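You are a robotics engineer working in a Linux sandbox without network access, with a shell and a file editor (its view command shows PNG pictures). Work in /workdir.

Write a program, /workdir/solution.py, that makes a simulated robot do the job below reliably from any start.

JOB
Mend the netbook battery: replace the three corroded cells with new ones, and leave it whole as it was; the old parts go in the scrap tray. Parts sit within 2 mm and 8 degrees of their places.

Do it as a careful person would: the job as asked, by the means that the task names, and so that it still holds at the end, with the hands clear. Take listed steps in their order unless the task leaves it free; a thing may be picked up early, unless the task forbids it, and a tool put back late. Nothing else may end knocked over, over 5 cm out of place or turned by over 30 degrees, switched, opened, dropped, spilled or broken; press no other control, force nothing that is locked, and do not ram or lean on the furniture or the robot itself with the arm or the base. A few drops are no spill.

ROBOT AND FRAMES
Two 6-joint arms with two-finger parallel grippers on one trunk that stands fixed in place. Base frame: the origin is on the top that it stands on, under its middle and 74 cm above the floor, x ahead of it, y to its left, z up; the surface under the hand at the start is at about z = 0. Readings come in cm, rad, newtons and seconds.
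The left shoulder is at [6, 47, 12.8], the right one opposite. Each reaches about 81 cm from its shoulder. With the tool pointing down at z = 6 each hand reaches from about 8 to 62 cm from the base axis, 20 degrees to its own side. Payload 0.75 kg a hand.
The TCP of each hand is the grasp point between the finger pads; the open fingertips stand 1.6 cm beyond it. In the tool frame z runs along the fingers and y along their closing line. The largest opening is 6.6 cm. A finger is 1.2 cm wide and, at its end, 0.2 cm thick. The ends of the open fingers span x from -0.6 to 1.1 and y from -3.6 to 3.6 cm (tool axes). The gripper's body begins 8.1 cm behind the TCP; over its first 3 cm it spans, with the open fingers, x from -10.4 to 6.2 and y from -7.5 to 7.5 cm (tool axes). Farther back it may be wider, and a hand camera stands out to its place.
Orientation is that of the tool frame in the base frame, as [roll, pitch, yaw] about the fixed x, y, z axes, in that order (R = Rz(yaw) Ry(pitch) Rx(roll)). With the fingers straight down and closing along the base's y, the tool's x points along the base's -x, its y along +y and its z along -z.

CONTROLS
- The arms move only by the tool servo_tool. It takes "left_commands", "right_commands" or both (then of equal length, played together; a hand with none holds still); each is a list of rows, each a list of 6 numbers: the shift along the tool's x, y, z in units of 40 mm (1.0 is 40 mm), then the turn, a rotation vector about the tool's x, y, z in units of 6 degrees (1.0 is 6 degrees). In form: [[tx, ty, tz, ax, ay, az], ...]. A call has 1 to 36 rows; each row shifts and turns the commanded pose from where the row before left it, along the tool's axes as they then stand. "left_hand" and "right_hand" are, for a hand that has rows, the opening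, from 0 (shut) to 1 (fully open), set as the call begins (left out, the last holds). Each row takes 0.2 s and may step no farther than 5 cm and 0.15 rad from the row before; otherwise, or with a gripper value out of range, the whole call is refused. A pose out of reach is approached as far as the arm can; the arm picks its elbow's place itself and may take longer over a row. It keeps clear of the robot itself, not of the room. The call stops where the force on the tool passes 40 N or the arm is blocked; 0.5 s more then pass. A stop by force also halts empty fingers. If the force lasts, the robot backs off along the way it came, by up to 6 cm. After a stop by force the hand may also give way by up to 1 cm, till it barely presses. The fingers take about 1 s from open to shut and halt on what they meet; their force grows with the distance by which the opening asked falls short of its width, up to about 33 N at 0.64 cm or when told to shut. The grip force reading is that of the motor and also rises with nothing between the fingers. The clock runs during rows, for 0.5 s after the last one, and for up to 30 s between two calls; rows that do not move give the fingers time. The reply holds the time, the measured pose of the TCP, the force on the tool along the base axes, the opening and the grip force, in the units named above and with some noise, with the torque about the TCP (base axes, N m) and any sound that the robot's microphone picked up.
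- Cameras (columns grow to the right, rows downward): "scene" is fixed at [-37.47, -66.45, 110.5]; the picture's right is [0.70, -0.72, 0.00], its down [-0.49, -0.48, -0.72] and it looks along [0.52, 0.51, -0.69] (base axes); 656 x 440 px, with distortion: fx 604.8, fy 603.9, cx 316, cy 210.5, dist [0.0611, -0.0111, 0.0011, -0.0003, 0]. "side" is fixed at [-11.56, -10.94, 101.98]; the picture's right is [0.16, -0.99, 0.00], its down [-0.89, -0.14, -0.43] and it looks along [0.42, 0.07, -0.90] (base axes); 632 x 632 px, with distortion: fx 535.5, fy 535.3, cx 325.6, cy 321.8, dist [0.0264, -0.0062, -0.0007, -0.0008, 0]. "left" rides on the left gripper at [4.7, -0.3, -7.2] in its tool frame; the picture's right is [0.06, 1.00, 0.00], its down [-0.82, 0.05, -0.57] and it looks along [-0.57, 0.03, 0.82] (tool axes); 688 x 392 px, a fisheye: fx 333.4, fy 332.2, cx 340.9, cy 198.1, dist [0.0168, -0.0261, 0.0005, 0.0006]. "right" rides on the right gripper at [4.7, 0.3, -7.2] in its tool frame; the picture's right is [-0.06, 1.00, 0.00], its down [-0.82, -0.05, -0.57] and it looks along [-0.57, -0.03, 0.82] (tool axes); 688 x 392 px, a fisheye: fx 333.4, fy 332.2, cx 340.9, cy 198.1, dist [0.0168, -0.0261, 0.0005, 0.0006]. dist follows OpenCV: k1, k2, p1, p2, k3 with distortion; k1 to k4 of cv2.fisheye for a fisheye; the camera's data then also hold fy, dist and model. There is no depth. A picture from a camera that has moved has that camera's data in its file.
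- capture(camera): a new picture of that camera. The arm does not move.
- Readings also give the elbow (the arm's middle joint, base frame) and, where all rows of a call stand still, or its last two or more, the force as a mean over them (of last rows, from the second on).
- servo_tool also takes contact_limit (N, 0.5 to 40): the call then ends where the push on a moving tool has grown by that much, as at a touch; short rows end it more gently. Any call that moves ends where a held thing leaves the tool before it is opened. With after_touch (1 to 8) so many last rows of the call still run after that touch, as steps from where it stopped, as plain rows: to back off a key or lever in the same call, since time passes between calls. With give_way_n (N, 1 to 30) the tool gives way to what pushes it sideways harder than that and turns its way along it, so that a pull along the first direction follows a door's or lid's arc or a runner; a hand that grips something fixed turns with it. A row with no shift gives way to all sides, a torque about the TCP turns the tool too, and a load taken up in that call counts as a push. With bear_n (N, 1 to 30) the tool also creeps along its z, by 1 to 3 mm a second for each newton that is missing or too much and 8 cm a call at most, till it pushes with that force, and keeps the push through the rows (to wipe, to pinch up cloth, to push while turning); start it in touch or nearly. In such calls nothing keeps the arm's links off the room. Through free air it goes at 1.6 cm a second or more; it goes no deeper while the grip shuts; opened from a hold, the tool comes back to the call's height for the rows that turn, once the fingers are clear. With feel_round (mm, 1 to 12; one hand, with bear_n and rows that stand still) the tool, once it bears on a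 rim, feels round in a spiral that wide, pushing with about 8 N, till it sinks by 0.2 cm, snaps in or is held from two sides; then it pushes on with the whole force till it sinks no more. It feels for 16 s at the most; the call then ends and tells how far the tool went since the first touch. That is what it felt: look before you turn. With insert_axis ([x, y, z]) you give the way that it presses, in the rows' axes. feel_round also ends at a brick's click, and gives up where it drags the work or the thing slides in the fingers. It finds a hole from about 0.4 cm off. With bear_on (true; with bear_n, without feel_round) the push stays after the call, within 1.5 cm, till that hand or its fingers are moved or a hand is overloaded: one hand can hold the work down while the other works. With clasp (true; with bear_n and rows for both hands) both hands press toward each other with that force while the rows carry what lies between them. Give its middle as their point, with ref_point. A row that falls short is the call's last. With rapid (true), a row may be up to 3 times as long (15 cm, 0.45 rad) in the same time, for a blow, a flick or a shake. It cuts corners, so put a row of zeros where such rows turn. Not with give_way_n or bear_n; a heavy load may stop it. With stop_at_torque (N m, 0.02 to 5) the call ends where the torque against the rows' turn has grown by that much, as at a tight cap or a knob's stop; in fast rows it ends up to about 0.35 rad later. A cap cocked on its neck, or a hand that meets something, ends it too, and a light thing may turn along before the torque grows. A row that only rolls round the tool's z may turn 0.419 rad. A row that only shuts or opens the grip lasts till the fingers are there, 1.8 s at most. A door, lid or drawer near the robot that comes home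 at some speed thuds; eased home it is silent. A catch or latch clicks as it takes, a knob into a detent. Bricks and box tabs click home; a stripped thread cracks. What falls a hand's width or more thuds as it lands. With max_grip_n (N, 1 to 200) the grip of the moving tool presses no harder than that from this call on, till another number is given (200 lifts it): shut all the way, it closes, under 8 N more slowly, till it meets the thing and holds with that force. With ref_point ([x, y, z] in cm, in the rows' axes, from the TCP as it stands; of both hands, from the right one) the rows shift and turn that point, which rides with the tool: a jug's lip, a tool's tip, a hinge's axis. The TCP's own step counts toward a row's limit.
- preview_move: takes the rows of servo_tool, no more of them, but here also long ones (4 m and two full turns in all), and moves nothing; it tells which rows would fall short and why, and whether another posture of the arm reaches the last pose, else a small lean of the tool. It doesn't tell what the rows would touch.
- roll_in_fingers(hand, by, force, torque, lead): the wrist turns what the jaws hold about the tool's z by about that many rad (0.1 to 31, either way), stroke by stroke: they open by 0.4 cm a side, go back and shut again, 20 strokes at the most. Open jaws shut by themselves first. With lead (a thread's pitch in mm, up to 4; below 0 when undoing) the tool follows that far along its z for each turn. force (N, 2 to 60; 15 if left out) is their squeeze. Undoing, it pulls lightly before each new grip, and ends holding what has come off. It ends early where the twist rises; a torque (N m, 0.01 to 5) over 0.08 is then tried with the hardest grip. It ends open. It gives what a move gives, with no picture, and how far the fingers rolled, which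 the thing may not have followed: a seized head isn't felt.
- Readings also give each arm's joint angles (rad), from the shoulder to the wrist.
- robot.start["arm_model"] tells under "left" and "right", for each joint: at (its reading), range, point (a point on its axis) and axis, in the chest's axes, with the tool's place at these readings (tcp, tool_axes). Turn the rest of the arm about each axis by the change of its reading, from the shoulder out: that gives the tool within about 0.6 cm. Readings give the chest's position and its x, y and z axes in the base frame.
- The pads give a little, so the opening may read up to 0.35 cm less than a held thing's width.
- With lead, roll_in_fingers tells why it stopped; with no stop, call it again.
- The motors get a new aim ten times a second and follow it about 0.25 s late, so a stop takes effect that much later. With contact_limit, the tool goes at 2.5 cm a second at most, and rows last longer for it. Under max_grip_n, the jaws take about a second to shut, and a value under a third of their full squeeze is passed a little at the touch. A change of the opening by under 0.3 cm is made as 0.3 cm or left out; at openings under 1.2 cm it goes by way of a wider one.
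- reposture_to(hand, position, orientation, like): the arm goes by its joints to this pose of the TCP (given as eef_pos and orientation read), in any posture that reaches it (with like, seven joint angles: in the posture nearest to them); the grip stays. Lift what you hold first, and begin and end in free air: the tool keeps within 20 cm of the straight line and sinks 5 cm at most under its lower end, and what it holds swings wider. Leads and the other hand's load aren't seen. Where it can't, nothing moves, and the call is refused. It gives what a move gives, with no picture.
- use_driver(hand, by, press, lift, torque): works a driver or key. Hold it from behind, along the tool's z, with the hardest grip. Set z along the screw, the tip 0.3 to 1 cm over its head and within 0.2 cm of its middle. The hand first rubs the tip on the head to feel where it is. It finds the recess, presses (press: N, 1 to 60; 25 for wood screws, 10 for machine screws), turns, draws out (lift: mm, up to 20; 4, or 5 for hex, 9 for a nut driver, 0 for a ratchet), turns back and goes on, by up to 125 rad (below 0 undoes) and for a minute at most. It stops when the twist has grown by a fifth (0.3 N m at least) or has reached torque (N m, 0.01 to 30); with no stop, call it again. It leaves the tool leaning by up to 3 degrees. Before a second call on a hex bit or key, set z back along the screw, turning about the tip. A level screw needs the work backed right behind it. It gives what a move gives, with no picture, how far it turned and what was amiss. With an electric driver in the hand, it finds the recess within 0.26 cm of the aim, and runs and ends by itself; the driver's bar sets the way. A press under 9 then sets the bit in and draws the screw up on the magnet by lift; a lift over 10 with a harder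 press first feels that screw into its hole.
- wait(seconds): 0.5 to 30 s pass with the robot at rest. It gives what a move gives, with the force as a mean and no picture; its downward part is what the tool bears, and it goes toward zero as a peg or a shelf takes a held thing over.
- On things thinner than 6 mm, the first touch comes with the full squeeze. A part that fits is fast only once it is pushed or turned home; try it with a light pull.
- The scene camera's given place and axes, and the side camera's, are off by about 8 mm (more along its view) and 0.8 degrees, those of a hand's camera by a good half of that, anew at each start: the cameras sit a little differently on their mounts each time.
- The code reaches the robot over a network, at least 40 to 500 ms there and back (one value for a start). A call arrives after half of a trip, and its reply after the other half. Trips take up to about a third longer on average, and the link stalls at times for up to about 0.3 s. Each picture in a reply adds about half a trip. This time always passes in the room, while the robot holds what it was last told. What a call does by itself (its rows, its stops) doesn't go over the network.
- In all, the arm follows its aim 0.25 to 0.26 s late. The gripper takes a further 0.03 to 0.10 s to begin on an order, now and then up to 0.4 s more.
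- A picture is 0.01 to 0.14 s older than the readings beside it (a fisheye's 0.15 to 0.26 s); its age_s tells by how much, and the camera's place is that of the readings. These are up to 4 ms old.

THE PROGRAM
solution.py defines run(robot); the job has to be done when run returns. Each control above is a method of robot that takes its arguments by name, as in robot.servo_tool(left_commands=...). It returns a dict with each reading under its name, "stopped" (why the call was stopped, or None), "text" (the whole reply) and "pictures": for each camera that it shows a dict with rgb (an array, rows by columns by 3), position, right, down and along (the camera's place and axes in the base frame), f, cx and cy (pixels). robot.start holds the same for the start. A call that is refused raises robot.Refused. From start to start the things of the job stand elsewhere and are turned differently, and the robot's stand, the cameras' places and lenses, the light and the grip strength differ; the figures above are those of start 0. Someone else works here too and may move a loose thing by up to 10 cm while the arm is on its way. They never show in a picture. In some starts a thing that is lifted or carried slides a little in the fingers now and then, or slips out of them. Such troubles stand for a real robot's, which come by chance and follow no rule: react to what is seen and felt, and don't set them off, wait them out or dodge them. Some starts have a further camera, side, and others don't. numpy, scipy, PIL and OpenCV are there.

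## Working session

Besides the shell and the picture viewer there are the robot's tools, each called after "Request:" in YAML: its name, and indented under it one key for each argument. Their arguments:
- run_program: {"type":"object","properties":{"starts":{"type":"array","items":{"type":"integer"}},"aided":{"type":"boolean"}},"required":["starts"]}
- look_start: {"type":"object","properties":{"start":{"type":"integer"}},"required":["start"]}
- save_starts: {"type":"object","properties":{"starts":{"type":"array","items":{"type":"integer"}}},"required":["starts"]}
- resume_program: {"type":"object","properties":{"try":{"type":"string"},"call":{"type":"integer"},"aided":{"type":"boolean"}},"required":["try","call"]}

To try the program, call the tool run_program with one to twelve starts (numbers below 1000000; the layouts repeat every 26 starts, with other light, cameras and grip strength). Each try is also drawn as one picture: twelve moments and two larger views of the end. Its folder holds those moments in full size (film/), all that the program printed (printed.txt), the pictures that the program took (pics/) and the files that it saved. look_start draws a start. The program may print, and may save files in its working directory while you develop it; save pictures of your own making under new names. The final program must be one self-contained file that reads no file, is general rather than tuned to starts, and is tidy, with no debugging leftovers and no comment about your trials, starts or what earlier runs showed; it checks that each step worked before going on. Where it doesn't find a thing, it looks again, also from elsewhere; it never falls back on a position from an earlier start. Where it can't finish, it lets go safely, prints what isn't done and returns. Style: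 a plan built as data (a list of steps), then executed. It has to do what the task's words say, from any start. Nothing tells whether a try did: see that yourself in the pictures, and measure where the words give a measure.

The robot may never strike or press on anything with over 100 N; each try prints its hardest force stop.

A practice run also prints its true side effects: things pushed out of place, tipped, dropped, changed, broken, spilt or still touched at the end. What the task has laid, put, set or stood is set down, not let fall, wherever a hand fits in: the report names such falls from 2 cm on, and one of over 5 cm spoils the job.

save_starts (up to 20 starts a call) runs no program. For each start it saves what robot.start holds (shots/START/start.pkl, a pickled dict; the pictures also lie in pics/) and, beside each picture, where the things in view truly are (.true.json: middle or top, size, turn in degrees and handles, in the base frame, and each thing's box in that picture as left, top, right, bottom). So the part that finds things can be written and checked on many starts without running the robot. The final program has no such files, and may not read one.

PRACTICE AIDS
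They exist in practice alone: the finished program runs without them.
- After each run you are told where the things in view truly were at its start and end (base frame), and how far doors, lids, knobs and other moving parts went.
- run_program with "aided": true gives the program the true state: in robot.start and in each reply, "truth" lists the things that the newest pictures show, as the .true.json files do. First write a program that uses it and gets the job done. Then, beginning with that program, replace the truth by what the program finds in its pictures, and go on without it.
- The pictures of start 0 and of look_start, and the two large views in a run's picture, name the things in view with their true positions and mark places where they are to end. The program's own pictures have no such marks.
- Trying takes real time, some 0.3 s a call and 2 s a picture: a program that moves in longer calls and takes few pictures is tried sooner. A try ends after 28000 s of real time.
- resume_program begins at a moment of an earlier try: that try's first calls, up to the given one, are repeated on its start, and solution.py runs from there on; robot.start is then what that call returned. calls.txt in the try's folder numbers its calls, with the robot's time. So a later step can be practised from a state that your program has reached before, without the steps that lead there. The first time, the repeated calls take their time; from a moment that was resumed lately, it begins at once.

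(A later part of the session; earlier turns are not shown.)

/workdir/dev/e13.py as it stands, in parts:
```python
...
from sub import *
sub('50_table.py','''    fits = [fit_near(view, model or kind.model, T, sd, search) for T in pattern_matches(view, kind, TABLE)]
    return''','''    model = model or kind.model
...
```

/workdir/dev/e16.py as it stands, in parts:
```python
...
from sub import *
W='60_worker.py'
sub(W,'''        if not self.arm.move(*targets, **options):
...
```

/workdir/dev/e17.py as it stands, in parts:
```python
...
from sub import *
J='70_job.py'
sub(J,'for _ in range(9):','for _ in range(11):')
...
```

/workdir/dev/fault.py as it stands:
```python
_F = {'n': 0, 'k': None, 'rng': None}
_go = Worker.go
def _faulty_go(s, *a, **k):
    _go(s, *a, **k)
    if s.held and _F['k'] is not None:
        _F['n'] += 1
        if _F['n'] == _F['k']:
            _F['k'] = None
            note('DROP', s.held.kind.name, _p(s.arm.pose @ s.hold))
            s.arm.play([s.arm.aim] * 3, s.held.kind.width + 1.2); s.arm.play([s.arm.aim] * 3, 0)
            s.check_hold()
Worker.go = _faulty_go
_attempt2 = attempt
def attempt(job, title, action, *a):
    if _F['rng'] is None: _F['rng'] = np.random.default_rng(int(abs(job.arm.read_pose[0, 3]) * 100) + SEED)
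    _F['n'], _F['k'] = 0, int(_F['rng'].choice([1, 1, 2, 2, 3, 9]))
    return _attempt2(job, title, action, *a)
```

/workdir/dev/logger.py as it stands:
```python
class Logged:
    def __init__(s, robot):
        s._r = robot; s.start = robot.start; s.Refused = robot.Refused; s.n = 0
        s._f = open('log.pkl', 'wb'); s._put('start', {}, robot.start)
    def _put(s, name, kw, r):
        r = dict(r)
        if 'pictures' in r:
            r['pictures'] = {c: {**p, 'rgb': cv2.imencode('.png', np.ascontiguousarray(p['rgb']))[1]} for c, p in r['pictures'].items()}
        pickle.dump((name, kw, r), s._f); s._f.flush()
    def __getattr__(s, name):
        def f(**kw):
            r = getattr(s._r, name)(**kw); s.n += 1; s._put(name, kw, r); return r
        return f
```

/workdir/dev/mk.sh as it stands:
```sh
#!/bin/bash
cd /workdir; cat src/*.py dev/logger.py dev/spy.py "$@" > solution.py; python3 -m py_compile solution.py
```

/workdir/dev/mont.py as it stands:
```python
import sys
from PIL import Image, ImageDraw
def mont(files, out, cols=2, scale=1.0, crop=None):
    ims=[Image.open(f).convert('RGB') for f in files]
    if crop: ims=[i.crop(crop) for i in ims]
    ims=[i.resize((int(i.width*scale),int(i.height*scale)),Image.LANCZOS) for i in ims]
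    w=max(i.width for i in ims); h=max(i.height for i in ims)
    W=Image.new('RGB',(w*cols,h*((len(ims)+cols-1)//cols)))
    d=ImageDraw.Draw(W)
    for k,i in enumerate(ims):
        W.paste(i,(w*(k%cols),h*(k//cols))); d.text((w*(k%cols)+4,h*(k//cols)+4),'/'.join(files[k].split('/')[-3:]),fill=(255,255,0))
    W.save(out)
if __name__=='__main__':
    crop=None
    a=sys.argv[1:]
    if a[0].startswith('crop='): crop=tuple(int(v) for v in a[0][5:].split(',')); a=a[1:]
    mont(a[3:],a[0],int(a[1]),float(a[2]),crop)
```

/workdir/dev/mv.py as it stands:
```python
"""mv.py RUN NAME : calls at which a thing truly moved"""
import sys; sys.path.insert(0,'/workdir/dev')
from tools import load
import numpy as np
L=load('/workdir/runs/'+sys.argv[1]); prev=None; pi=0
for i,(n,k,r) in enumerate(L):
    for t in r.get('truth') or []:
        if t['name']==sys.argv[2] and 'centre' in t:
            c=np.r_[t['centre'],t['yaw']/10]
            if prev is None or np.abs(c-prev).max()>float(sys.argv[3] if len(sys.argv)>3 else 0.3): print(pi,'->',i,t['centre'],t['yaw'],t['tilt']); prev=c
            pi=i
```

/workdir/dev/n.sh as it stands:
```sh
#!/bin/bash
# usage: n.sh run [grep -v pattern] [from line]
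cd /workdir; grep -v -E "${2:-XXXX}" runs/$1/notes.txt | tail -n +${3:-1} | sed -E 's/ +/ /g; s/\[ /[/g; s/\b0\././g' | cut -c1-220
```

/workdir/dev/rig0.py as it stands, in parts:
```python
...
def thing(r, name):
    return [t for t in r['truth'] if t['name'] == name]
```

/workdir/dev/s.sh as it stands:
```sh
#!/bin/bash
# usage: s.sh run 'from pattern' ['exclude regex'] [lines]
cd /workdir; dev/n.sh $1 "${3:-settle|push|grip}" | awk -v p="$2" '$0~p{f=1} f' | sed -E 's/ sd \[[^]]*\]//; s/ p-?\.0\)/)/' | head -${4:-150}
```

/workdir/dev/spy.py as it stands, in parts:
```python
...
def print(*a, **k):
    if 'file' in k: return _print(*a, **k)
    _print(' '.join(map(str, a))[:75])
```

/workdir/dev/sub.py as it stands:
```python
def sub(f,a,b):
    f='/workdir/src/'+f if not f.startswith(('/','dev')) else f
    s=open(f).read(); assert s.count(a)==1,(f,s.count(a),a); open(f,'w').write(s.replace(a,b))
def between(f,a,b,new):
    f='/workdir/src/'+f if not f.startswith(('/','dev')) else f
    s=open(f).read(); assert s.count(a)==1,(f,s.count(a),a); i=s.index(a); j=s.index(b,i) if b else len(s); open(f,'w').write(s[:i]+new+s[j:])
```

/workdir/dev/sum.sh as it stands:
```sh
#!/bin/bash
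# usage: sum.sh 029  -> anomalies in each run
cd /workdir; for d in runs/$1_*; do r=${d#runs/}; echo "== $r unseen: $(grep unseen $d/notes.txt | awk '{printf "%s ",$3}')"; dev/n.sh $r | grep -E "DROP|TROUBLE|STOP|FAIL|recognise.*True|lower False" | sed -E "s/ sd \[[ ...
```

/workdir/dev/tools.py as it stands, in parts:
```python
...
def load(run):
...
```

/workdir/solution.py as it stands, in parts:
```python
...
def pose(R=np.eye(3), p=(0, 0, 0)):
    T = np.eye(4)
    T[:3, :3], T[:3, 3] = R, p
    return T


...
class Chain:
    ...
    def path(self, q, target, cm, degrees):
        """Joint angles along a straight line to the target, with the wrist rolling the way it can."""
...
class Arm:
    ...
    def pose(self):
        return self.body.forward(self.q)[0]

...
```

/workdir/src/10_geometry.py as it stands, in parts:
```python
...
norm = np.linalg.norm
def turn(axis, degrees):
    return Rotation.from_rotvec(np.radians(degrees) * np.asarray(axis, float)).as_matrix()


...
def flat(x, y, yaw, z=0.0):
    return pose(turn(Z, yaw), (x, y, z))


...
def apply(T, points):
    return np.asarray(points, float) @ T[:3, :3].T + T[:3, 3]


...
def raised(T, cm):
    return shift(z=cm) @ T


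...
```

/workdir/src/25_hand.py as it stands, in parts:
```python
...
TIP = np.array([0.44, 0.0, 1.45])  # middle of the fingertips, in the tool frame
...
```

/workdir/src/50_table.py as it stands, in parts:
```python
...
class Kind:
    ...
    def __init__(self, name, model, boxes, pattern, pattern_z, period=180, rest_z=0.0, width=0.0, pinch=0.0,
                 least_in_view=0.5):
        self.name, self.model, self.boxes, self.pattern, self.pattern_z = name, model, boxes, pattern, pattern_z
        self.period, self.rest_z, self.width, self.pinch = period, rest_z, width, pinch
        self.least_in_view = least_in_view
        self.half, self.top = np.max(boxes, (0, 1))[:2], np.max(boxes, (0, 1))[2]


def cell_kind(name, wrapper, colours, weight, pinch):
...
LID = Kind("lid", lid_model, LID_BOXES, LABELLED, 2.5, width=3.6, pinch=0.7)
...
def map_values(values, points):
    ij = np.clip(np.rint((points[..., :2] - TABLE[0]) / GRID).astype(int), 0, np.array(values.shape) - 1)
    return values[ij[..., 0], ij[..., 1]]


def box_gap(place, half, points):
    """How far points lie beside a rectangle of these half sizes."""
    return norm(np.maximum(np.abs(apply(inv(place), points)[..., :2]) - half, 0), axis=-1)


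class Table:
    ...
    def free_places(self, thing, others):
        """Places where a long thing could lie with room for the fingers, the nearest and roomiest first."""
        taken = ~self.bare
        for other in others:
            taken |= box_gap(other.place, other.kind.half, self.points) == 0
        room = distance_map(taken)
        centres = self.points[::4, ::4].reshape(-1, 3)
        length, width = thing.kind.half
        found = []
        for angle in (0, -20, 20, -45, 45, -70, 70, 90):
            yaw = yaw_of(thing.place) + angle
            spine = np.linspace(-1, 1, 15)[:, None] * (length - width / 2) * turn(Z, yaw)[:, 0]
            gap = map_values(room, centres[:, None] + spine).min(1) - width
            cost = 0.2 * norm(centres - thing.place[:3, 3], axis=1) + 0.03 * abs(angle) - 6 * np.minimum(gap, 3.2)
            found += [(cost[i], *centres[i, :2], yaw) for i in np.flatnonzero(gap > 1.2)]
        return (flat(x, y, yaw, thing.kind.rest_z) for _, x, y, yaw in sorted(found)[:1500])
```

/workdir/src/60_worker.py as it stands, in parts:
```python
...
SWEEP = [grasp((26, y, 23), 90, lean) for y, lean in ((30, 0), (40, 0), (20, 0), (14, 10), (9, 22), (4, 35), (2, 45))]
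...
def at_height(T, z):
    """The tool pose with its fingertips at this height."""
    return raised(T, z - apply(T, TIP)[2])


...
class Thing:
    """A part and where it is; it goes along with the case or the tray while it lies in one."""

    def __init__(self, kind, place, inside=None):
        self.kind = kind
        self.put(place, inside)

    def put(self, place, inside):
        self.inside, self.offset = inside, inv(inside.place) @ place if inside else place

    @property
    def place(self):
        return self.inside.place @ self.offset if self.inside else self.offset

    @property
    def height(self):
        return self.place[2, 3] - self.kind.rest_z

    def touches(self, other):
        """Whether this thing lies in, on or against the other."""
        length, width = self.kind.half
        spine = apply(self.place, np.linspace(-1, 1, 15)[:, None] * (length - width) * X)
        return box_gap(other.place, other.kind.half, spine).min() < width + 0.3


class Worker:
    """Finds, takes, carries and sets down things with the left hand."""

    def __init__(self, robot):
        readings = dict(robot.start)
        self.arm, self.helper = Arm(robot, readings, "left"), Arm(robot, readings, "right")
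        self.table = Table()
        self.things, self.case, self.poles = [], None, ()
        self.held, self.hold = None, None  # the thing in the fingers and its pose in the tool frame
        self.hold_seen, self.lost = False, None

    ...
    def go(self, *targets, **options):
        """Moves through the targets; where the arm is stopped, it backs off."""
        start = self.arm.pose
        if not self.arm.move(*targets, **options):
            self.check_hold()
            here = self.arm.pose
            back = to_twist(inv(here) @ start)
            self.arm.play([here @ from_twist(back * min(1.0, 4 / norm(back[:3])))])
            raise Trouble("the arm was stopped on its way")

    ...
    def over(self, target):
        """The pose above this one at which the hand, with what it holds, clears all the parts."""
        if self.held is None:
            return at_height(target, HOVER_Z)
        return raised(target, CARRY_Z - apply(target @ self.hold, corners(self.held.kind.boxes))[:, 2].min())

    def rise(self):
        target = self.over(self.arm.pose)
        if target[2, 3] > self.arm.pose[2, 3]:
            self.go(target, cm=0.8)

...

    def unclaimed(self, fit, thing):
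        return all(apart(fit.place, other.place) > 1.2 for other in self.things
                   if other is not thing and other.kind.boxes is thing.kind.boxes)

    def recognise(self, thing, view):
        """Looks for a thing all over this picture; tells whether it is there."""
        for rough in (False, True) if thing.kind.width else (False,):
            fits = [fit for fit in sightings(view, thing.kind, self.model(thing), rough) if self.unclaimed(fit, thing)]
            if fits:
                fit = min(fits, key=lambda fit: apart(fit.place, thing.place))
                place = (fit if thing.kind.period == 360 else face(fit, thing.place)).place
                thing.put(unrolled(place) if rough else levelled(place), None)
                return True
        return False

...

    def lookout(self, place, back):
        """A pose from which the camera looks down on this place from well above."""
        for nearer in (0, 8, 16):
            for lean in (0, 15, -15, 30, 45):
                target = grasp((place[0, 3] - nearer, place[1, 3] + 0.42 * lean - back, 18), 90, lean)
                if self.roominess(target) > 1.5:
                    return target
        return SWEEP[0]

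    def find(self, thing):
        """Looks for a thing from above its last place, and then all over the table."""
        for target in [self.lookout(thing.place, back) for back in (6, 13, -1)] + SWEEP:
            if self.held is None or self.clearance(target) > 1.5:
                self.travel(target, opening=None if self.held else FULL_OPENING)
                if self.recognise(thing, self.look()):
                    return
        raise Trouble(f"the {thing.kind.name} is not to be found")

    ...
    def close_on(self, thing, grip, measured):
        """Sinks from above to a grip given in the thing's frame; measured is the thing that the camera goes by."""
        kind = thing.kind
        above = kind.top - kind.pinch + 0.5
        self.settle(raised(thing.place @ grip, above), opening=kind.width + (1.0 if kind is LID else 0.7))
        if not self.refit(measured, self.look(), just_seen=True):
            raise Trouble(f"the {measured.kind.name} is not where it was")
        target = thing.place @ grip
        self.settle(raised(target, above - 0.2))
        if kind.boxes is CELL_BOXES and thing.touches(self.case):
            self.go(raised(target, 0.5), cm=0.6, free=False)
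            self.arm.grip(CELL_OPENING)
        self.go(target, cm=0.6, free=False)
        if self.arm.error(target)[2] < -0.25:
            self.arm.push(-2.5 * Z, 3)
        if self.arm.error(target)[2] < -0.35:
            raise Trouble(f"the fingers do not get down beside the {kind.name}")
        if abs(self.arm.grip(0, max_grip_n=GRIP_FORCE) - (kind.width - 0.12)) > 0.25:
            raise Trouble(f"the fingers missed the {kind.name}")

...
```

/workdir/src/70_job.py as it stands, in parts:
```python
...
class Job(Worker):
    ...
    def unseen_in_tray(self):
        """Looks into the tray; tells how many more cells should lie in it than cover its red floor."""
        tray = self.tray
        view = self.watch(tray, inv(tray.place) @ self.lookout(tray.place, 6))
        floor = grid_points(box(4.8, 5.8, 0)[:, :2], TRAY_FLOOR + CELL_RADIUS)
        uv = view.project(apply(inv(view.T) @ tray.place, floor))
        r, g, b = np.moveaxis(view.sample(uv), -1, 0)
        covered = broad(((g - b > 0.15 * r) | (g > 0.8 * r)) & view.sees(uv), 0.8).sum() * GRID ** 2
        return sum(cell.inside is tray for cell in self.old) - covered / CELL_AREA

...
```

```bash
cd /workdir; dev/s.sh 030_start116 'DROP lid' 'settle|push' 9 | cut -c1-140; python3 dev/mv.py 030_start116 'battery lid' 0.5 | head -12; dev/s.sh 030_start119 'STEP put the lid' 'settle|push|grip' 22 | cut -c1-140; grep -n capture runs/030_start119/calls.txt | sed -n '/^35[0-9]:/p' | tr '\n' ' '
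```

```text
[58] DROP lid (30.70 18.16 3.79 y-90.0 p-.8)
[64] hold lid w 3.46 sh .70 iv .54 n 143 d [.1 .01 -2.61 .14 -3.61 .07]
[66] hold lid w 3.46 sh .61 iv .58 n 136 d [.15 .14 -.72 -.03 -4.17 -.83]
[69] hold lid w 3.46 sh .76 iv .56 n 152 d [-.08 .01 .43 .43 1.96 .04]
[70] lower False (24.00 18.00 .00 y-89.9 p0.0) [.8 .49 1.84 .19]
[72] hold lid w 3.46 sh 1.00 iv .57 n 174 d [.07 .01 -.28 .16 -1.61 -.06]
[75] hold lid w 3.46 sh 1.00 iv .57 n 174 d [.01 . -.04 .11 -.22 . ]
[75] lower True (17.00 20.00 .00 y-89.9 p0.0) [.07 .14 .14 .22]
[76] grip (4.15,) 4.17
0 -> 0 [30.6, 18.0, 2.2] -90.0 0
57 -> 58 [30.4, 18.0, 5.2] -90.0 2
58 -> 59 [30.4, 18.0, 2.7] -91.0 3
64 -> 65 [23.7, 18.0, 4.3] -91.0 4
66 -> 67 [24.1, 17.3, 3.1] -90.0 2
69 -> 70 [23.9, 17.5, 4.7] -90.0 2
70 -> 71 [16.5, 20.0, 4.9] -90.0 1
72 -> 73 [16.7, 20.0, 2.0] -90.0 2
73 -> 74 [16.8, 19.9, 1.4] -90.0 1
407 -> 408 [16.2, 19.9, 5.3] -92.0 1
409 -> 410 [20.1, 11.9, 6.1] -91.0 1
410 -> 411 [19.6, 11.9, 1.3] -93.0 0
[332] STEP put the lid on t 496
[334] refit case OK (30.24 16.66 -.01 y-89.9 p0.0) sh 1.00 iv .88 n 167 d [-.03 -.06 -.01 .01 -.1 .03]
[336] refit lid OK (38.43 8.74 -.10 y-93.7 p0.0) sh 1.00 iv .84 n 229 d [-.02 .03 -.1 .07 .04 -.03]
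[340] refit lid OK (38.41 8.72 -.11 y-93.7 p0.0) sh 1.00 iv .83 n 227 d [.02 -.01 -. . .12 .05]
[346] hold lid w 3.49 sh 1.00 iv .64 n 175 d [-.02 .03 .03 .19 .27 -.51]
[347] DROP lid (26.16 10.97 5.25 y-90.0 p-.8)
[349] TROUBLE the lid slipped out of the fingers ['put_lid_on:1636', 'seat:1321', 'watch:1209', 'travel:1105', '_faulty_go:1826', 'check_hol
[349] RECOVER
[353] recognise lid False (26.06 10.91 .00 y-89.9 p0.0)
[355] recognise lid False (26.06 10.91 .00 y-89.9 p0.0)
[357] recognise lid False (26.06 10.91 .00 y-89.9 p0.0)
[359] recognise lid False (26.06 10.91 .00 y-89.9 p0.0)
[361] recognise lid False (26.06 10.91 .00 y-89.9 p0.0)
[363] recognise lid False (26.06 10.91 .00 y-89.9 p0.0)
[365] recognise lid False (26.06 10.91 .00 y-89.9 p0.0)
[367] recognise lid True (25.56 10.36 1.10 y-85.1)
[367] STEP put the lid on t 540
[369] refit case OK (30.22 16.64 -.02 y-90.0 p0.0) sh .81 iv .88 n 140 d [.02 -.02 -.02 -.02 -.07 -.03]
[371] refit lid FAIL (25.56 10.36 1.10 y-85.1) sh .20 iv .79 n 85 d [-.64 .31 -.74 -5.99 4.48 -.15]
[373] recognise lid False (25.56 10.36 1.10 y-85.1)
[375] recognise lid True (25.58 10.49 .88 y-85.1 p-.3)
[377] refit lid FAIL (25.58 10.49 .88 y-85.1 p-.3) sh .20 iv .79 n 81 d [-.46 .21 -.54 -7.8 3.71 -.1 ]
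353:353 523.0 s capture 355:355 525.2 s capture 357:357 527.9 s capture 359:359 530.9 s capture 
```

```bash
cd /workdir; python3 dev/rp.py 030_start119 353,371 0.8 2>&1 | tail -1; cp view/a.png view/b.png;  python3 dev/rp.py 030_start116 64,66 0.8 2>&1 | tail -1; python3 dev/mont.py view/c.png 1 1.0 view/b.png view/a.png
```

```text
log ends
log ends
```

View /workdir/view/c.png

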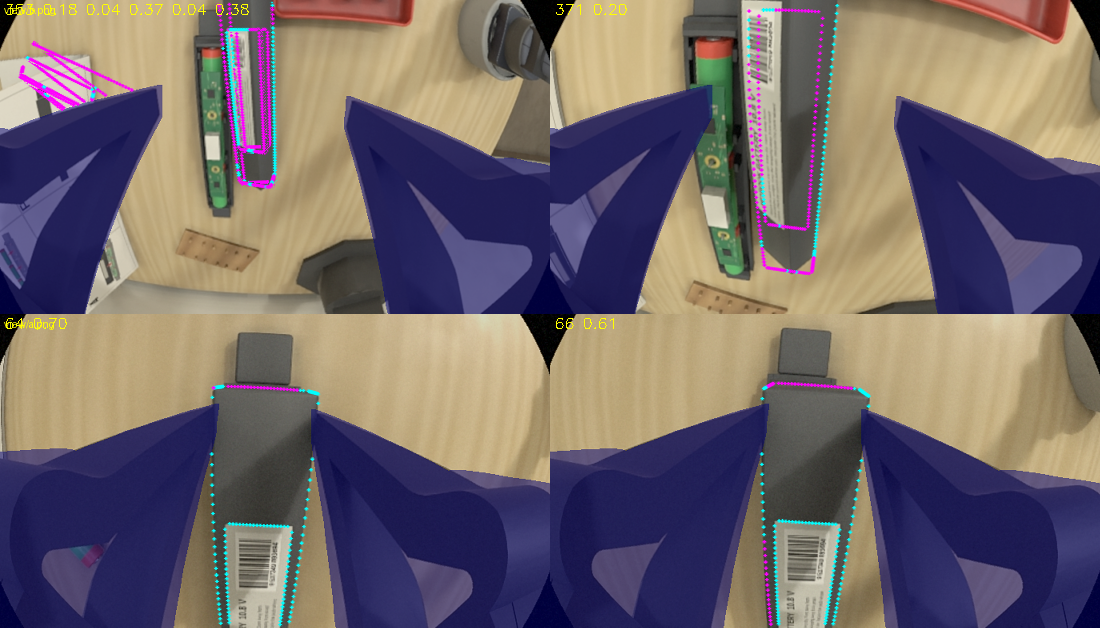

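```bash
cd /workdir; cat > dev/e18.py <<'E'
import sys; sys.path.insert(0,'/workdir/dev')
from sub import *
W='60_worker.py'
sub(W,'''        start = self.arm.pose
        needed =''','''        self.rise(slack=0.8)
        start = self.arm.pose
        needed =''')
sub(W,'''    def rise(self):
        target = self.over(self.arm.pose)
        if target[2, 3] > self.arm.pose[2, 3]:''','''    def rise(self, slack=0.0):
        target = self.over(self.arm.pose)
        if target[2, 3] > self.arm.pose[2, 3] + slack:''')
E
python3 dev/e18.py; (cat src/*.py dev/logger.py dev/spy.py; echo "SEED=1"; cat dev/fault.py) > solution.py
```

```text
(no output)
```

Request:
run_program:
  starts: [106,109,113,121,123]
  aided: true

```text
start 106: the program ran to its end; ended at 803 s after 450 calls; force stops 0; side effects: none; picture: runs/031_start106/film.png
truly, at the start (base frame, cm): green cell middle [37.5, 20.9, 0.9], turned -126.0 degrees; green cell middle [18.3, 18.5, 0.9], turned -30.0 degrees; green cell middle [22.1, 26.7, 0.9], turned 52.0 degrees; battery lid middle [30.6, 18.0, 2.2], turned -90.0 degrees; scrap tray top [21.7, -6.1, 0.4], turned -67.0 degrees; cell rest middle [32.6, 41.5, 0.7], turned -90.0 degrees; battery case middle [30.6, 18.0, 1.4], turned -90.0 degrees; battery leaflet middle [53.7, 9.4, 13.3], turned -95.0 degrees
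truly, at the end (base frame, cm): green cell middle [31.5, 10.6, 1.2], turned -89.0 degrees; green cell middle [31.2, 24.4, 1.2], turned -89.0 degrees; green cell middle [31.2, 17.5, 1.2], turned -89.0 degrees; battery lid middle [31.3, 17.5, 2.2], turned -89.0 degrees; corroded cell middle [22.9, -5.9, 1.3], turned -67.0 degrees; corroded cell middle [25.1, -4.8, 1.3], turned -66.0 degrees; corroded cell middle [18.9, -8.1, 1.3], turned -66.0 degrees; scrap tray top [21.7, -6.1, 0.4], turned -67.0 degrees; cell rest middle [32.6, 41.5, 0.7], turned -90.0 degrees; battery case middle [31.3, 17.5, 1.4], turned -89.0 degrees; scrap tray middle [21.7, -6.1, 1.2], turned -67.0 degrees; battery leaflet middle [53.7, 9.4, 13.3], turned -95.0 degrees
take the lid off: the lid slipped out of the fingers
lift the board out: the board slipped out of the fingers
put corroded cell 1 in the scrap tray: the corroded cell slipped out of the
put corroded cell 2 in the scrap tray: the corroded cell slipped out of the
lay new cell 1 in, red end to plus: the new cell slipped out of the fingers
lay new cell 2 in, red end to plus: the new cell slipped out of the fingers
lay new cell 3 in, red end to plus: the new cell slipped out of the fingers
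put the board back: the board slipped out of the fingers
put the lid on: the lid slipped out of the fingers
The battery is mended.

start 109: the program ran to its end; ended at 313 s after 208 calls; force stops 0; side effects: pack case was pushed out of place; pack case is still touched; picture: runs/031_start109/film.png
truly, at the start (base frame, cm): green cell middle [37.9, 22.6, 0.9], turned -83.0 degrees; green cell middle [24.4, 5.8, 0.9], turned 118.0 degrees; green cell middle [10.1, 23.6, 0.9], turned 30.0 degrees; battery lid middle [30.6, 18.0, 2.2], turned -90.0 degrees; scrap tray top [29.7, -7.5, 0.4], turned -59.0 degrees; scrap tray middle [29.7, -7.5, 1.2], turned -59.0 degrees; cell rest middle [32.6, 41.5, 0.7], turned -90.0 degrees; battery case middle [30.6, 18.0, 1.4], turned -90.0 degrees; battery leaflet middle [59.8, 8.8, 13.3], turned -89.0 degrees
truly, at the end (base frame, cm): protection board middle [37.8, 7.5, 0.5], turned -89.0 degrees; green cell middle [37.9, 22.6, 0.9], turned -83.0 degrees; green cell middle [24.4, 5.8, 0.9], turned 118.0 degrees; green cell middle [10.1, 23.6, 0.9], turned 30.0 degrees; battery lid middle [21.9, 23.4, 1.3], turned -88.0 degrees; corroded cell middle [25.8, 35.3, 25.3], turned -90.0 degrees; corroded cell middle [25.8, 28.7, 23.3], turned -90.0 degrees; corroded cell middle [26.5, -10.0, 1.3], turned -58.0 degrees; scrap tray top [29.7, -7.5, 0.4], turned -59.0 degrees; battery case middle [25.8, 28.6, 23.5], turned -90.0 degrees; cell rest middle [32.6, 41.5, 0.7], turned -90.0 degrees; scrap tray middle [29.7, -7.5, 1.2], turned -59.0 degrees; battery leaflet middle [59.8, 8.8, 13.3], turned -89.0 degrees
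put corroded cell 1 in the scrap tray: the corroded cell slipped out of the
put corroded cell 2 in the scrap tray: the corroded cell slipped out of the
put corroded cell 2 in the scrap tray: the fingers missed the corroded cell
put corroded cell 2 in the scrap tray: the corroded cell is not to be found
put corroded cell 2 in the scrap tray: the corroded cell is not to be found
Not done: put corroded cell 2 in the scrap tray; put corroded cell 3 in the

start 113: the program ran to its end; ended at 629 s after 434 calls; force stops 0; side effects: none; picture: runs/031_start113/film.png
truly, at the start (base frame, cm): green cell middle [37.9, 21.8, 0.9], turned 91.0 degrees; green cell middle [34.0, 53.6, 0.9], turned -45.0 degrees; green cell middle [21.2, 45.8, 0.9], turned -92.0 degrees; battery lid middle [30.6, 18.0, 2.2], turned -90.0 degrees; scrap tray top [31.3, -7.5, 0.4], turned -73.0 degrees; scrap tray middle [31.3, -7.5, 1.2], turned -73.0 degrees; battery case middle [30.6, 18.0, 1.4], turned -90.0 degrees; cell rest middle [32.6, 41.5, 0.7], turned -90.0 degrees; battery leaflet middle [58.2, 9.2, 13.3], turned -95.0 degrees
truly, at the end (base frame, cm): protection board middle [31.0, 17.6, 2.6], turned -89.0 degrees; green cell middle [31.1, 10.8, 1.2], turned -88.0 degrees; green cell middle [30.8, 24.6, 1.2], turned -89.0 degrees; green cell middle [31.0, 17.7, 1.2], turned -88.0 degrees; battery lid middle [25.4, 17.5, 1.8], turned -98.0 degrees; corroded cell middle [31.8, -7.5, 1.3], turned -73.0 degrees; corroded cell middle [27.9, -7.8, 1.3], turned -83.0 degrees; corroded cell middle [34.4, -6.3, 1.3], turned -74.0 degrees; scrap tray top [31.3, -7.5, 0.4], turned -73.0 degrees; cell rest middle [32.6, 41.5, 0.7], turned -90.0 degrees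; battery case middle [31.0, 17.7, 1.4], turned -89.0 degrees; scrap tray middle [31.3, -7.5, 1.2], turned -73.0 degrees; battery leaflet middle [58.2, 9.2, 13.3], turned -95.0 degrees
take the lid off: the lid slipped out of the fingers
lift the board out: the board slipped out of the fingers
put corroded cell 1 in the scrap tray: the corroded cell slipped out of the
put corroded cell 2 in the scrap tray: the corroded cell slipped out of the
lay new cell 2 in, red end to plus: the new cell slipped out of the fingers
lay new cell 2 in, red end to plus: the new cell slipped out of the fingers
lay new cell 2 in, red end to plus: the fingers do not get down beside the 
lay new cell 3 in, red end to plus: the new cell slipped out of the fingers
put the lid on: the lid slipped out of the fingers
put the lid on: the lid is not to be found
put the lid on: the lid is not to be found
put the lid on: the lid is not to be found
Not done: put the lid on; press the lid till it clicks; look the work over;

start 121: the program ran to its end; ended at 720 s after 439 calls; force stops 0; side effects: none; picture: runs/031_start121/film.png
truly, at the start (base frame, cm): green cell middle [46.4, 22.9, 0.9], turned -168.0 degrees; green cell middle [19.9, 31.9, 0.9], turned 137.0 degrees; green cell middle [44.7, 35.2, 0.9], turned -39.0 degrees; battery lid middle [35.6, 28.0, 2.2], turned -90.0 degrees; scrap tray top [34.7, 0.5, 0.4], turned -76.0 degrees; cell rest middle [37.6, 51.5, 0.7], turned -90.0 degrees; battery case middle [35.6, 28.0, 1.4], turned -90.0 degrees; battery leaflet middle [63.9, 15.2, 13.3], turned -88.0 degrees
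truly, at the end (base frame, cm): protection board middle [35.6, 27.7, 2.6], turned -90.0 degrees; green cell middle [35.5, 20.7, 1.2], turned -90.0 degrees; green cell middle [35.7, 34.6, 1.2], turned -90.0 degrees; green cell middle [35.5, 27.6, 1.2], turned -90.0 degrees; battery lid middle [27.9, 27.5, 1.8], turned -81.0 degrees; corroded cell middle [35.7, 0.5, 1.3], turned -76.0 degrees; corroded cell middle [38.1, 1.2, 1.3], turned -76.0 degrees; corroded cell middle [31.5, -0.6, 1.3], turned -77.0 degrees; scrap tray top [34.7, 0.4, 0.4], turned -76.0 degrees; battery case middle [35.6, 27.7, 1.4], turned -90.0 degrees; cell rest middle [37.6, 51.5, 0.7], turned -90.0 degrees; scrap tray middle [34.7, 0.4, 1.2], turned -76.0 degrees; battery leaflet middle [63.9, 15.2, 13.3], turned -88.0 degrees
take the lid off: the lid slipped out of the fingers
lift the board out: the board slipped out of the fingers
lay new cell 3 in, red end to plus: the new cell slipped out of the fingers
put the lid on: the lid is not to be found
put the lid on: the lid is not to be found
put the lid on: the lid is not to be found
put the lid on: the lid is not to be found
Not done: put the lid on; press the lid till it clicks; look the work over;

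start 123: the program ran to its end; ended at 768 s after 426 calls; force stops 0; side effects: none; picture: runs/031_start123/film.png
truly, at the start (base frame, cm): green cell middle [37.3, 42.1, 0.9], turned -106.0 degrees; green cell middle [11.5, 34.3, 0.9], turned -135.0 degrees; green cell middle [34.9, 22.1, 0.9], turned 14.0 degrees; battery lid middle [25.6, 28.0, 2.2], turned -90.0 degrees; scrap tray top [21.4, 2.7, 0.4], turned -59.0 degrees; battery leaflet middle [52.9, 38.2, 13.3], turned -94.0 degrees; battery case middle [25.6, 28.0, 1.4], turned -90.0 degrees; cell rest middle [27.6, 51.5, 0.7], turned -90.0 degrees
truly, at the end (base frame, cm): green cell middle [26.0, 34.8, 1.2], turned -90.0 degrees; green cell middle [25.9, 28.0, 1.2], turned -90.0 degrees; green cell middle [25.9, 21.1, 1.2], turned -90.0 degrees; battery lid middle [26.0, 28.0, 2.2], turned -90.0 degrees; corroded cell middle [21.5, 3.4, 1.3], turned 123.0 degrees; corroded cell middle [24.2, 4.7, 1.3], turned 121.0 degrees; corroded cell middle [18.8, 2.4, 1.3], turned 119.0 degrees; scrap tray top [21.6, 2.9, 0.4], turned -59.0 degrees; battery case middle [26.0, 28.0, 1.4], turned -90.0 degrees; battery leaflet middle [52.9, 38.2, 13.3], turned -94.0 degrees; cell rest middle [27.6, 51.5, 0.7], turned -90.0 degrees; scrap tray middle [21.6, 2.9, 1.2], turned -59.0 degrees
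put corroded cell 1 in the scrap tray: the corroded cell slipped out of the
put corroded cell 2 in the scrap tray: the corroded cell slipped out of the
put corroded cell 3 in the scrap tray: the corroded cell slipped out of the
lay new cell 1 in, red end to plus: the new cell slipped out of the fingers
lay new cell 3 in, red end to plus: the new cell slipped out of the fingers
put the board back: the board slipped out of the fingers
put the lid on: the lid slipped out of the fingers
The battery is mended.
```

```bash
cd /workdir; dev/n.sh 031_start109 'push' | sed -E 's/ sd \[[^]]*\]//' | awk '/DROP corroded/{n++} n==2' | head -20 | cut -c1-130; echo; dev/s.sh 031_start121 'DROP lid' 'settle|push' 12 | cut -c1-120;  python3 dev/mv.py 031_start121 'battery lid' 0.5 | sed -n 1,9p; dev/sum.sh 031 100 | awk '/start113/{f=1} /start121/{f=0} f' | grep -A7 'DROP new' | head -14
```

```text
[138] DROP corroded cell (31.18 17.98 5.12 y-87.9 p0.2)
[140] TROUBLE the corroded cell slipped out of the fingers ['scrap:1546', 'take:1263', 'rise:1117', '_faulty_go:1827', 'check_hold
[140] RECOVER
[141] grip (.37,) .41
[144] refit scrap tray OK (30.17 -7.24 -.08 y121.6 p0.0) sh 1.00 iv 1.00 n 160 d [-.02 .01 -.08 .04 .01 -.01]
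[144] unseen -.11
[146] recognise corroded cell False (31.23 17.94 .90 y-87.9 p0.0)
[148] recognise corroded cell False (31.23 17.94 .90 y-87.9 p0.0)
[150] recognise corroded cell True (31.07 19.36 .90 y92.4 p0.0)
[150] STEP put corroded cell 2 in the scrap tray t 236
[152] refit corroded cell OK (31.08 19.30 .99 y91.8 p0.0) sh .71 iv 1.00 n 78 d [-.06 -. .09 -. -.01 -.62]
[154] settle l z 2.39 [.07 .08 .06 -.42]
[155] refit corroded cell OK (31.08 19.32 1.04 y91.7 p0.0) sh .72 iv 1.00 n 79 d [.02 . .05 . -.01 -.15]
[156] settle l z 2.24 [.06 .05 .1 -.54]
[158] grip (2.05,) 2.41
[161] grip (0,) 2.44
[161] TROUBLE the fingers missed the corroded cell ['scrap:1546', 'take:1261', 'close_on:1240']
[161] RECOVER
[162] grip (2.81,) 2.48
[163] STEP put corroded cell 2 in the scrap tray t 254

[64] DROP lid (27.99 27.12 4.11 y-89.5 p-.4)
[66] TROUBLE the lid slipped out of the fingers ['take_lid_off:1490', 'park:1303', 'travel:1106', '_faulty_go:1827', 'ch
[66] RECOVER
[67] grip (.37,) .4
[70] recognise lid True (28.02 27.31 .02 y-95.0 p0.0)
[70] STEP take the lid off t 138
[70] STEP lift the board out t 138
[72] refit case OK (34.97 27.10 .05 y-90.3 p0.0) sh .95 iv .88 n 166 d [.36 -.09 .05 . -.05 .18]
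[74] refit case OK (34.98 27.09 .10 y-90.2 p0.0) sh 1.00 iv .61 n 108 d [.01 .01 .1 .01 .01 .05]
[76] refit case OK (34.96 27.09 .10 y-90.2 p0.0) sh 1.00 iv .46 n 81 d [. -.02 .01 .01 -.05 -.01]
[80] grip (0,) 1.27
[82] hold board w 1.27 sh .97 iv .60 n 121 d [.01 -.02 .01 .07 .22 .02]
0 -> 0 [35.6, 28.0, 2.2] -90.0 0
58 -> 59 [35.5, 28.0, 5.5] -90.0 2
63 -> 64 [28.5, 27.6, 5.5] -89.0 2
64 -> 65 [28.6, 27.8, 1.3] -94.0 0
265 -> 266 [27.9, 27.5, 1.8] -81.0 90
[222] DROP new cell (26.42 17.30 5.52 y-89.7 p-.6)
[224] TROUBLE the new cell slipped out of the fingers ['fit_cell:1608', 'seat:1322', 'watch:1210', '
[228] recognise new cell True (26.85 17.55 .87 y-89.5)
[238] STOP left stopped in row 8 (left hand): the held thing left the tool; the commanded pose is no
[238] TROUBLE the new cell slipped out of the fingers ['fit_cell:1607', 'take:1263', 'rise:1117', '_
[242] recognise new cell True (26.41 17.69 .87 y-88.8)
[251] TROUBLE the fingers do not get down beside the new cell ['fit_cell:1607', 'take:1261', 'close_
[293] DROP new cell (34.17 52.75 5.08 y-46.8 p0.2)
[295] TROUBLE the new cell slipped out of the fingers ['fit_cell:1607', 'take:1263', 'rise:1117', '_
[299] recognise new cell True (37.84 56.40 .87 y-44.0)
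[369] DROP lid (22.82 16.92 3.83 y-94.3 p0.3)
[371] TROUBLE the lid slipped out of the fingers ['put_lid_on:1636', 'take:1263', 'rise:1117', '_fau
[393] TROUBLE the lid is not to be found ['recover:1686', 'find:1203']
[413] TROUBLE the lid is not to be found ['recover:1686', 'find:1203']
```

```bash
cd /workdir; python3 dev/rp.py 031_start109 146,148,150,155 1.3 160,0,560,280 2>&1 | tail -1; python3 - <<'E'
import sys; sys.path.insert(0,'/workdir/dev')
from tools import load
L=load('/workdir/runs/031_start109')
print([(t['centre'],t['yaw'],t['tilt']) for t in L[155][2]['truth'] if 'corr' in t['name'] or 'case' in t['name']])
E
dev/n.sh 031_start121 'push|settle' | grep -E '^\[26[0-9]\]' | sed -E 's/ sd \[[^]]*\]//' | cut -c1-110
```

```text
log ends
[([30.8, 24.6, 1.2], -89.0, 6), ([30.9, 17.7, 1.2], -89.0, 11), ([30.9, 17.7, 1.4], -89.0, 0)]
[262] refit new cell OK (31.21 36.03 .84 y-93.4 p0.0) sh 1.00 iv 1.00 n 104 d [.03 .2 .01 -. -.03 -.29]
[267] grip (0,) 1.7
[269] hold new cell w 1.68 sh .89 iv .71 n 69 d [.11 -.03 .17 -. -1.34 -.48]
```

View /workdir/view/a.png

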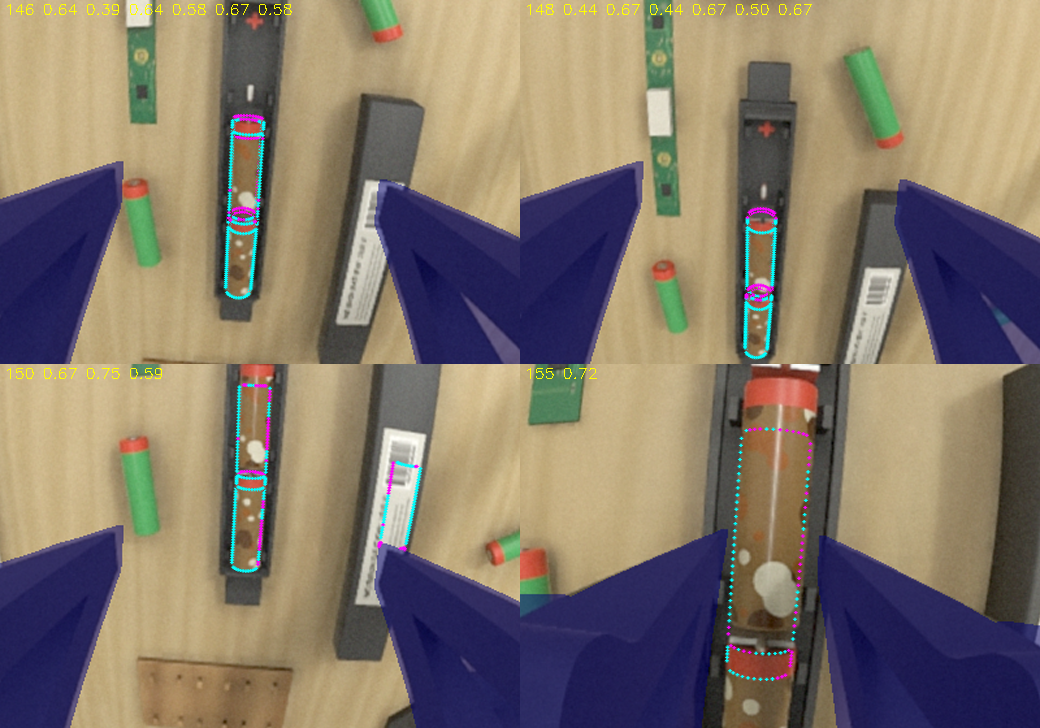

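```bash
cd /workdir; cat > dev/e19.py <<'E'
import sys; sys.path.insert(0,'/workdir/dev')
from sub import *
W='60_worker.py'; T='50_table.py'
sub(T,'''np.max(boxes, (0, 1))[2]
''','''np.max(boxes, (0, 1))[2]
        self.spine = np.linspace(-1, 1, 15)[:, None] * (self.half[0] - self.half[1] / 2) * X
''')
sub(T,'''        length, width = thing.kind.half
''','')
sub(T,'''            spine = np.linspace(-1, 1, 15)[:, None] * (length - width / 2) * turn(Z, yaw)[:, 0]
            gap = map_values(room, centres[:, None] + spine).min(1) - width
''','''            spines = centres[:, None] + apply(flat(0, 0, yaw), thing.kind.spine)
            gap = map_values(room, spines).min(1) - thing.kind.half[1]
''')
between(W,'''    def touches(self, other):''','''

class Worker:''','''    @property
    def spine(self):
        return apply(self.place, self.kind.spine)

    def touches(self, other):
        """Whether this thing lies in, on or against the other."""
        return box_gap(other.place, other.kind.half, self.spine).min() < self.kind.half[1] + 0.3
''')
between(W,'''    def unclaimed(self''','''    def recognise(''','''    def unclaimed(self, fit, thing):
        """Whether a fit keeps clear of all the other things that look alike."""
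        spine = apply(fit.place, thing.kind.spine)
        return all(norm(spine[:, None] - other.spine, axis=-1).min() > 0.8 for other in self.things
                   if other is not thing and other.kind.boxes is thing.kind.boxes)

''')
sub(W,'''    def lookout(self, place, back):
        """A pose from which the camera looks down on this place from well above."""''','''    def lookout(self, place, back=6, z=18):
        """A pose from which the camera looks down on this place from well above."""''')
sub(W,'''place[1, 3] + 0.42 * lean - back, 18), 90, lean)''','''place[1, 3] + 0.42 * lean - back, z), 90, lean)''')
sub(W,'''        for target in [self.lookout(thing.place, back) for back in (6, 13, -1)] + SWEEP:''','''        stations = [(2, 9)] * (thing is self.lost and thing.kind is not LID) + [(6, 18), (13, 18), (-1, 18)]
        for target in [self.lookout(thing.place, *station) for station in stations] + SWEEP:''')
sub('70_job.py','self.lookout(tray.place, 6)','self.lookout(tray.place)')
sub(W,'''            self.go(raised(target, 0.5), cm=0.6, free=False)
''','''            self.go(at_height(target, max(apply(target, TIP)[2] + 0.5, self.case.height + 1.22)), cm=0.6, free=False)
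''')
E
python3 dev/e19.py; dev/mk.sh
```

```text
(no output)
```

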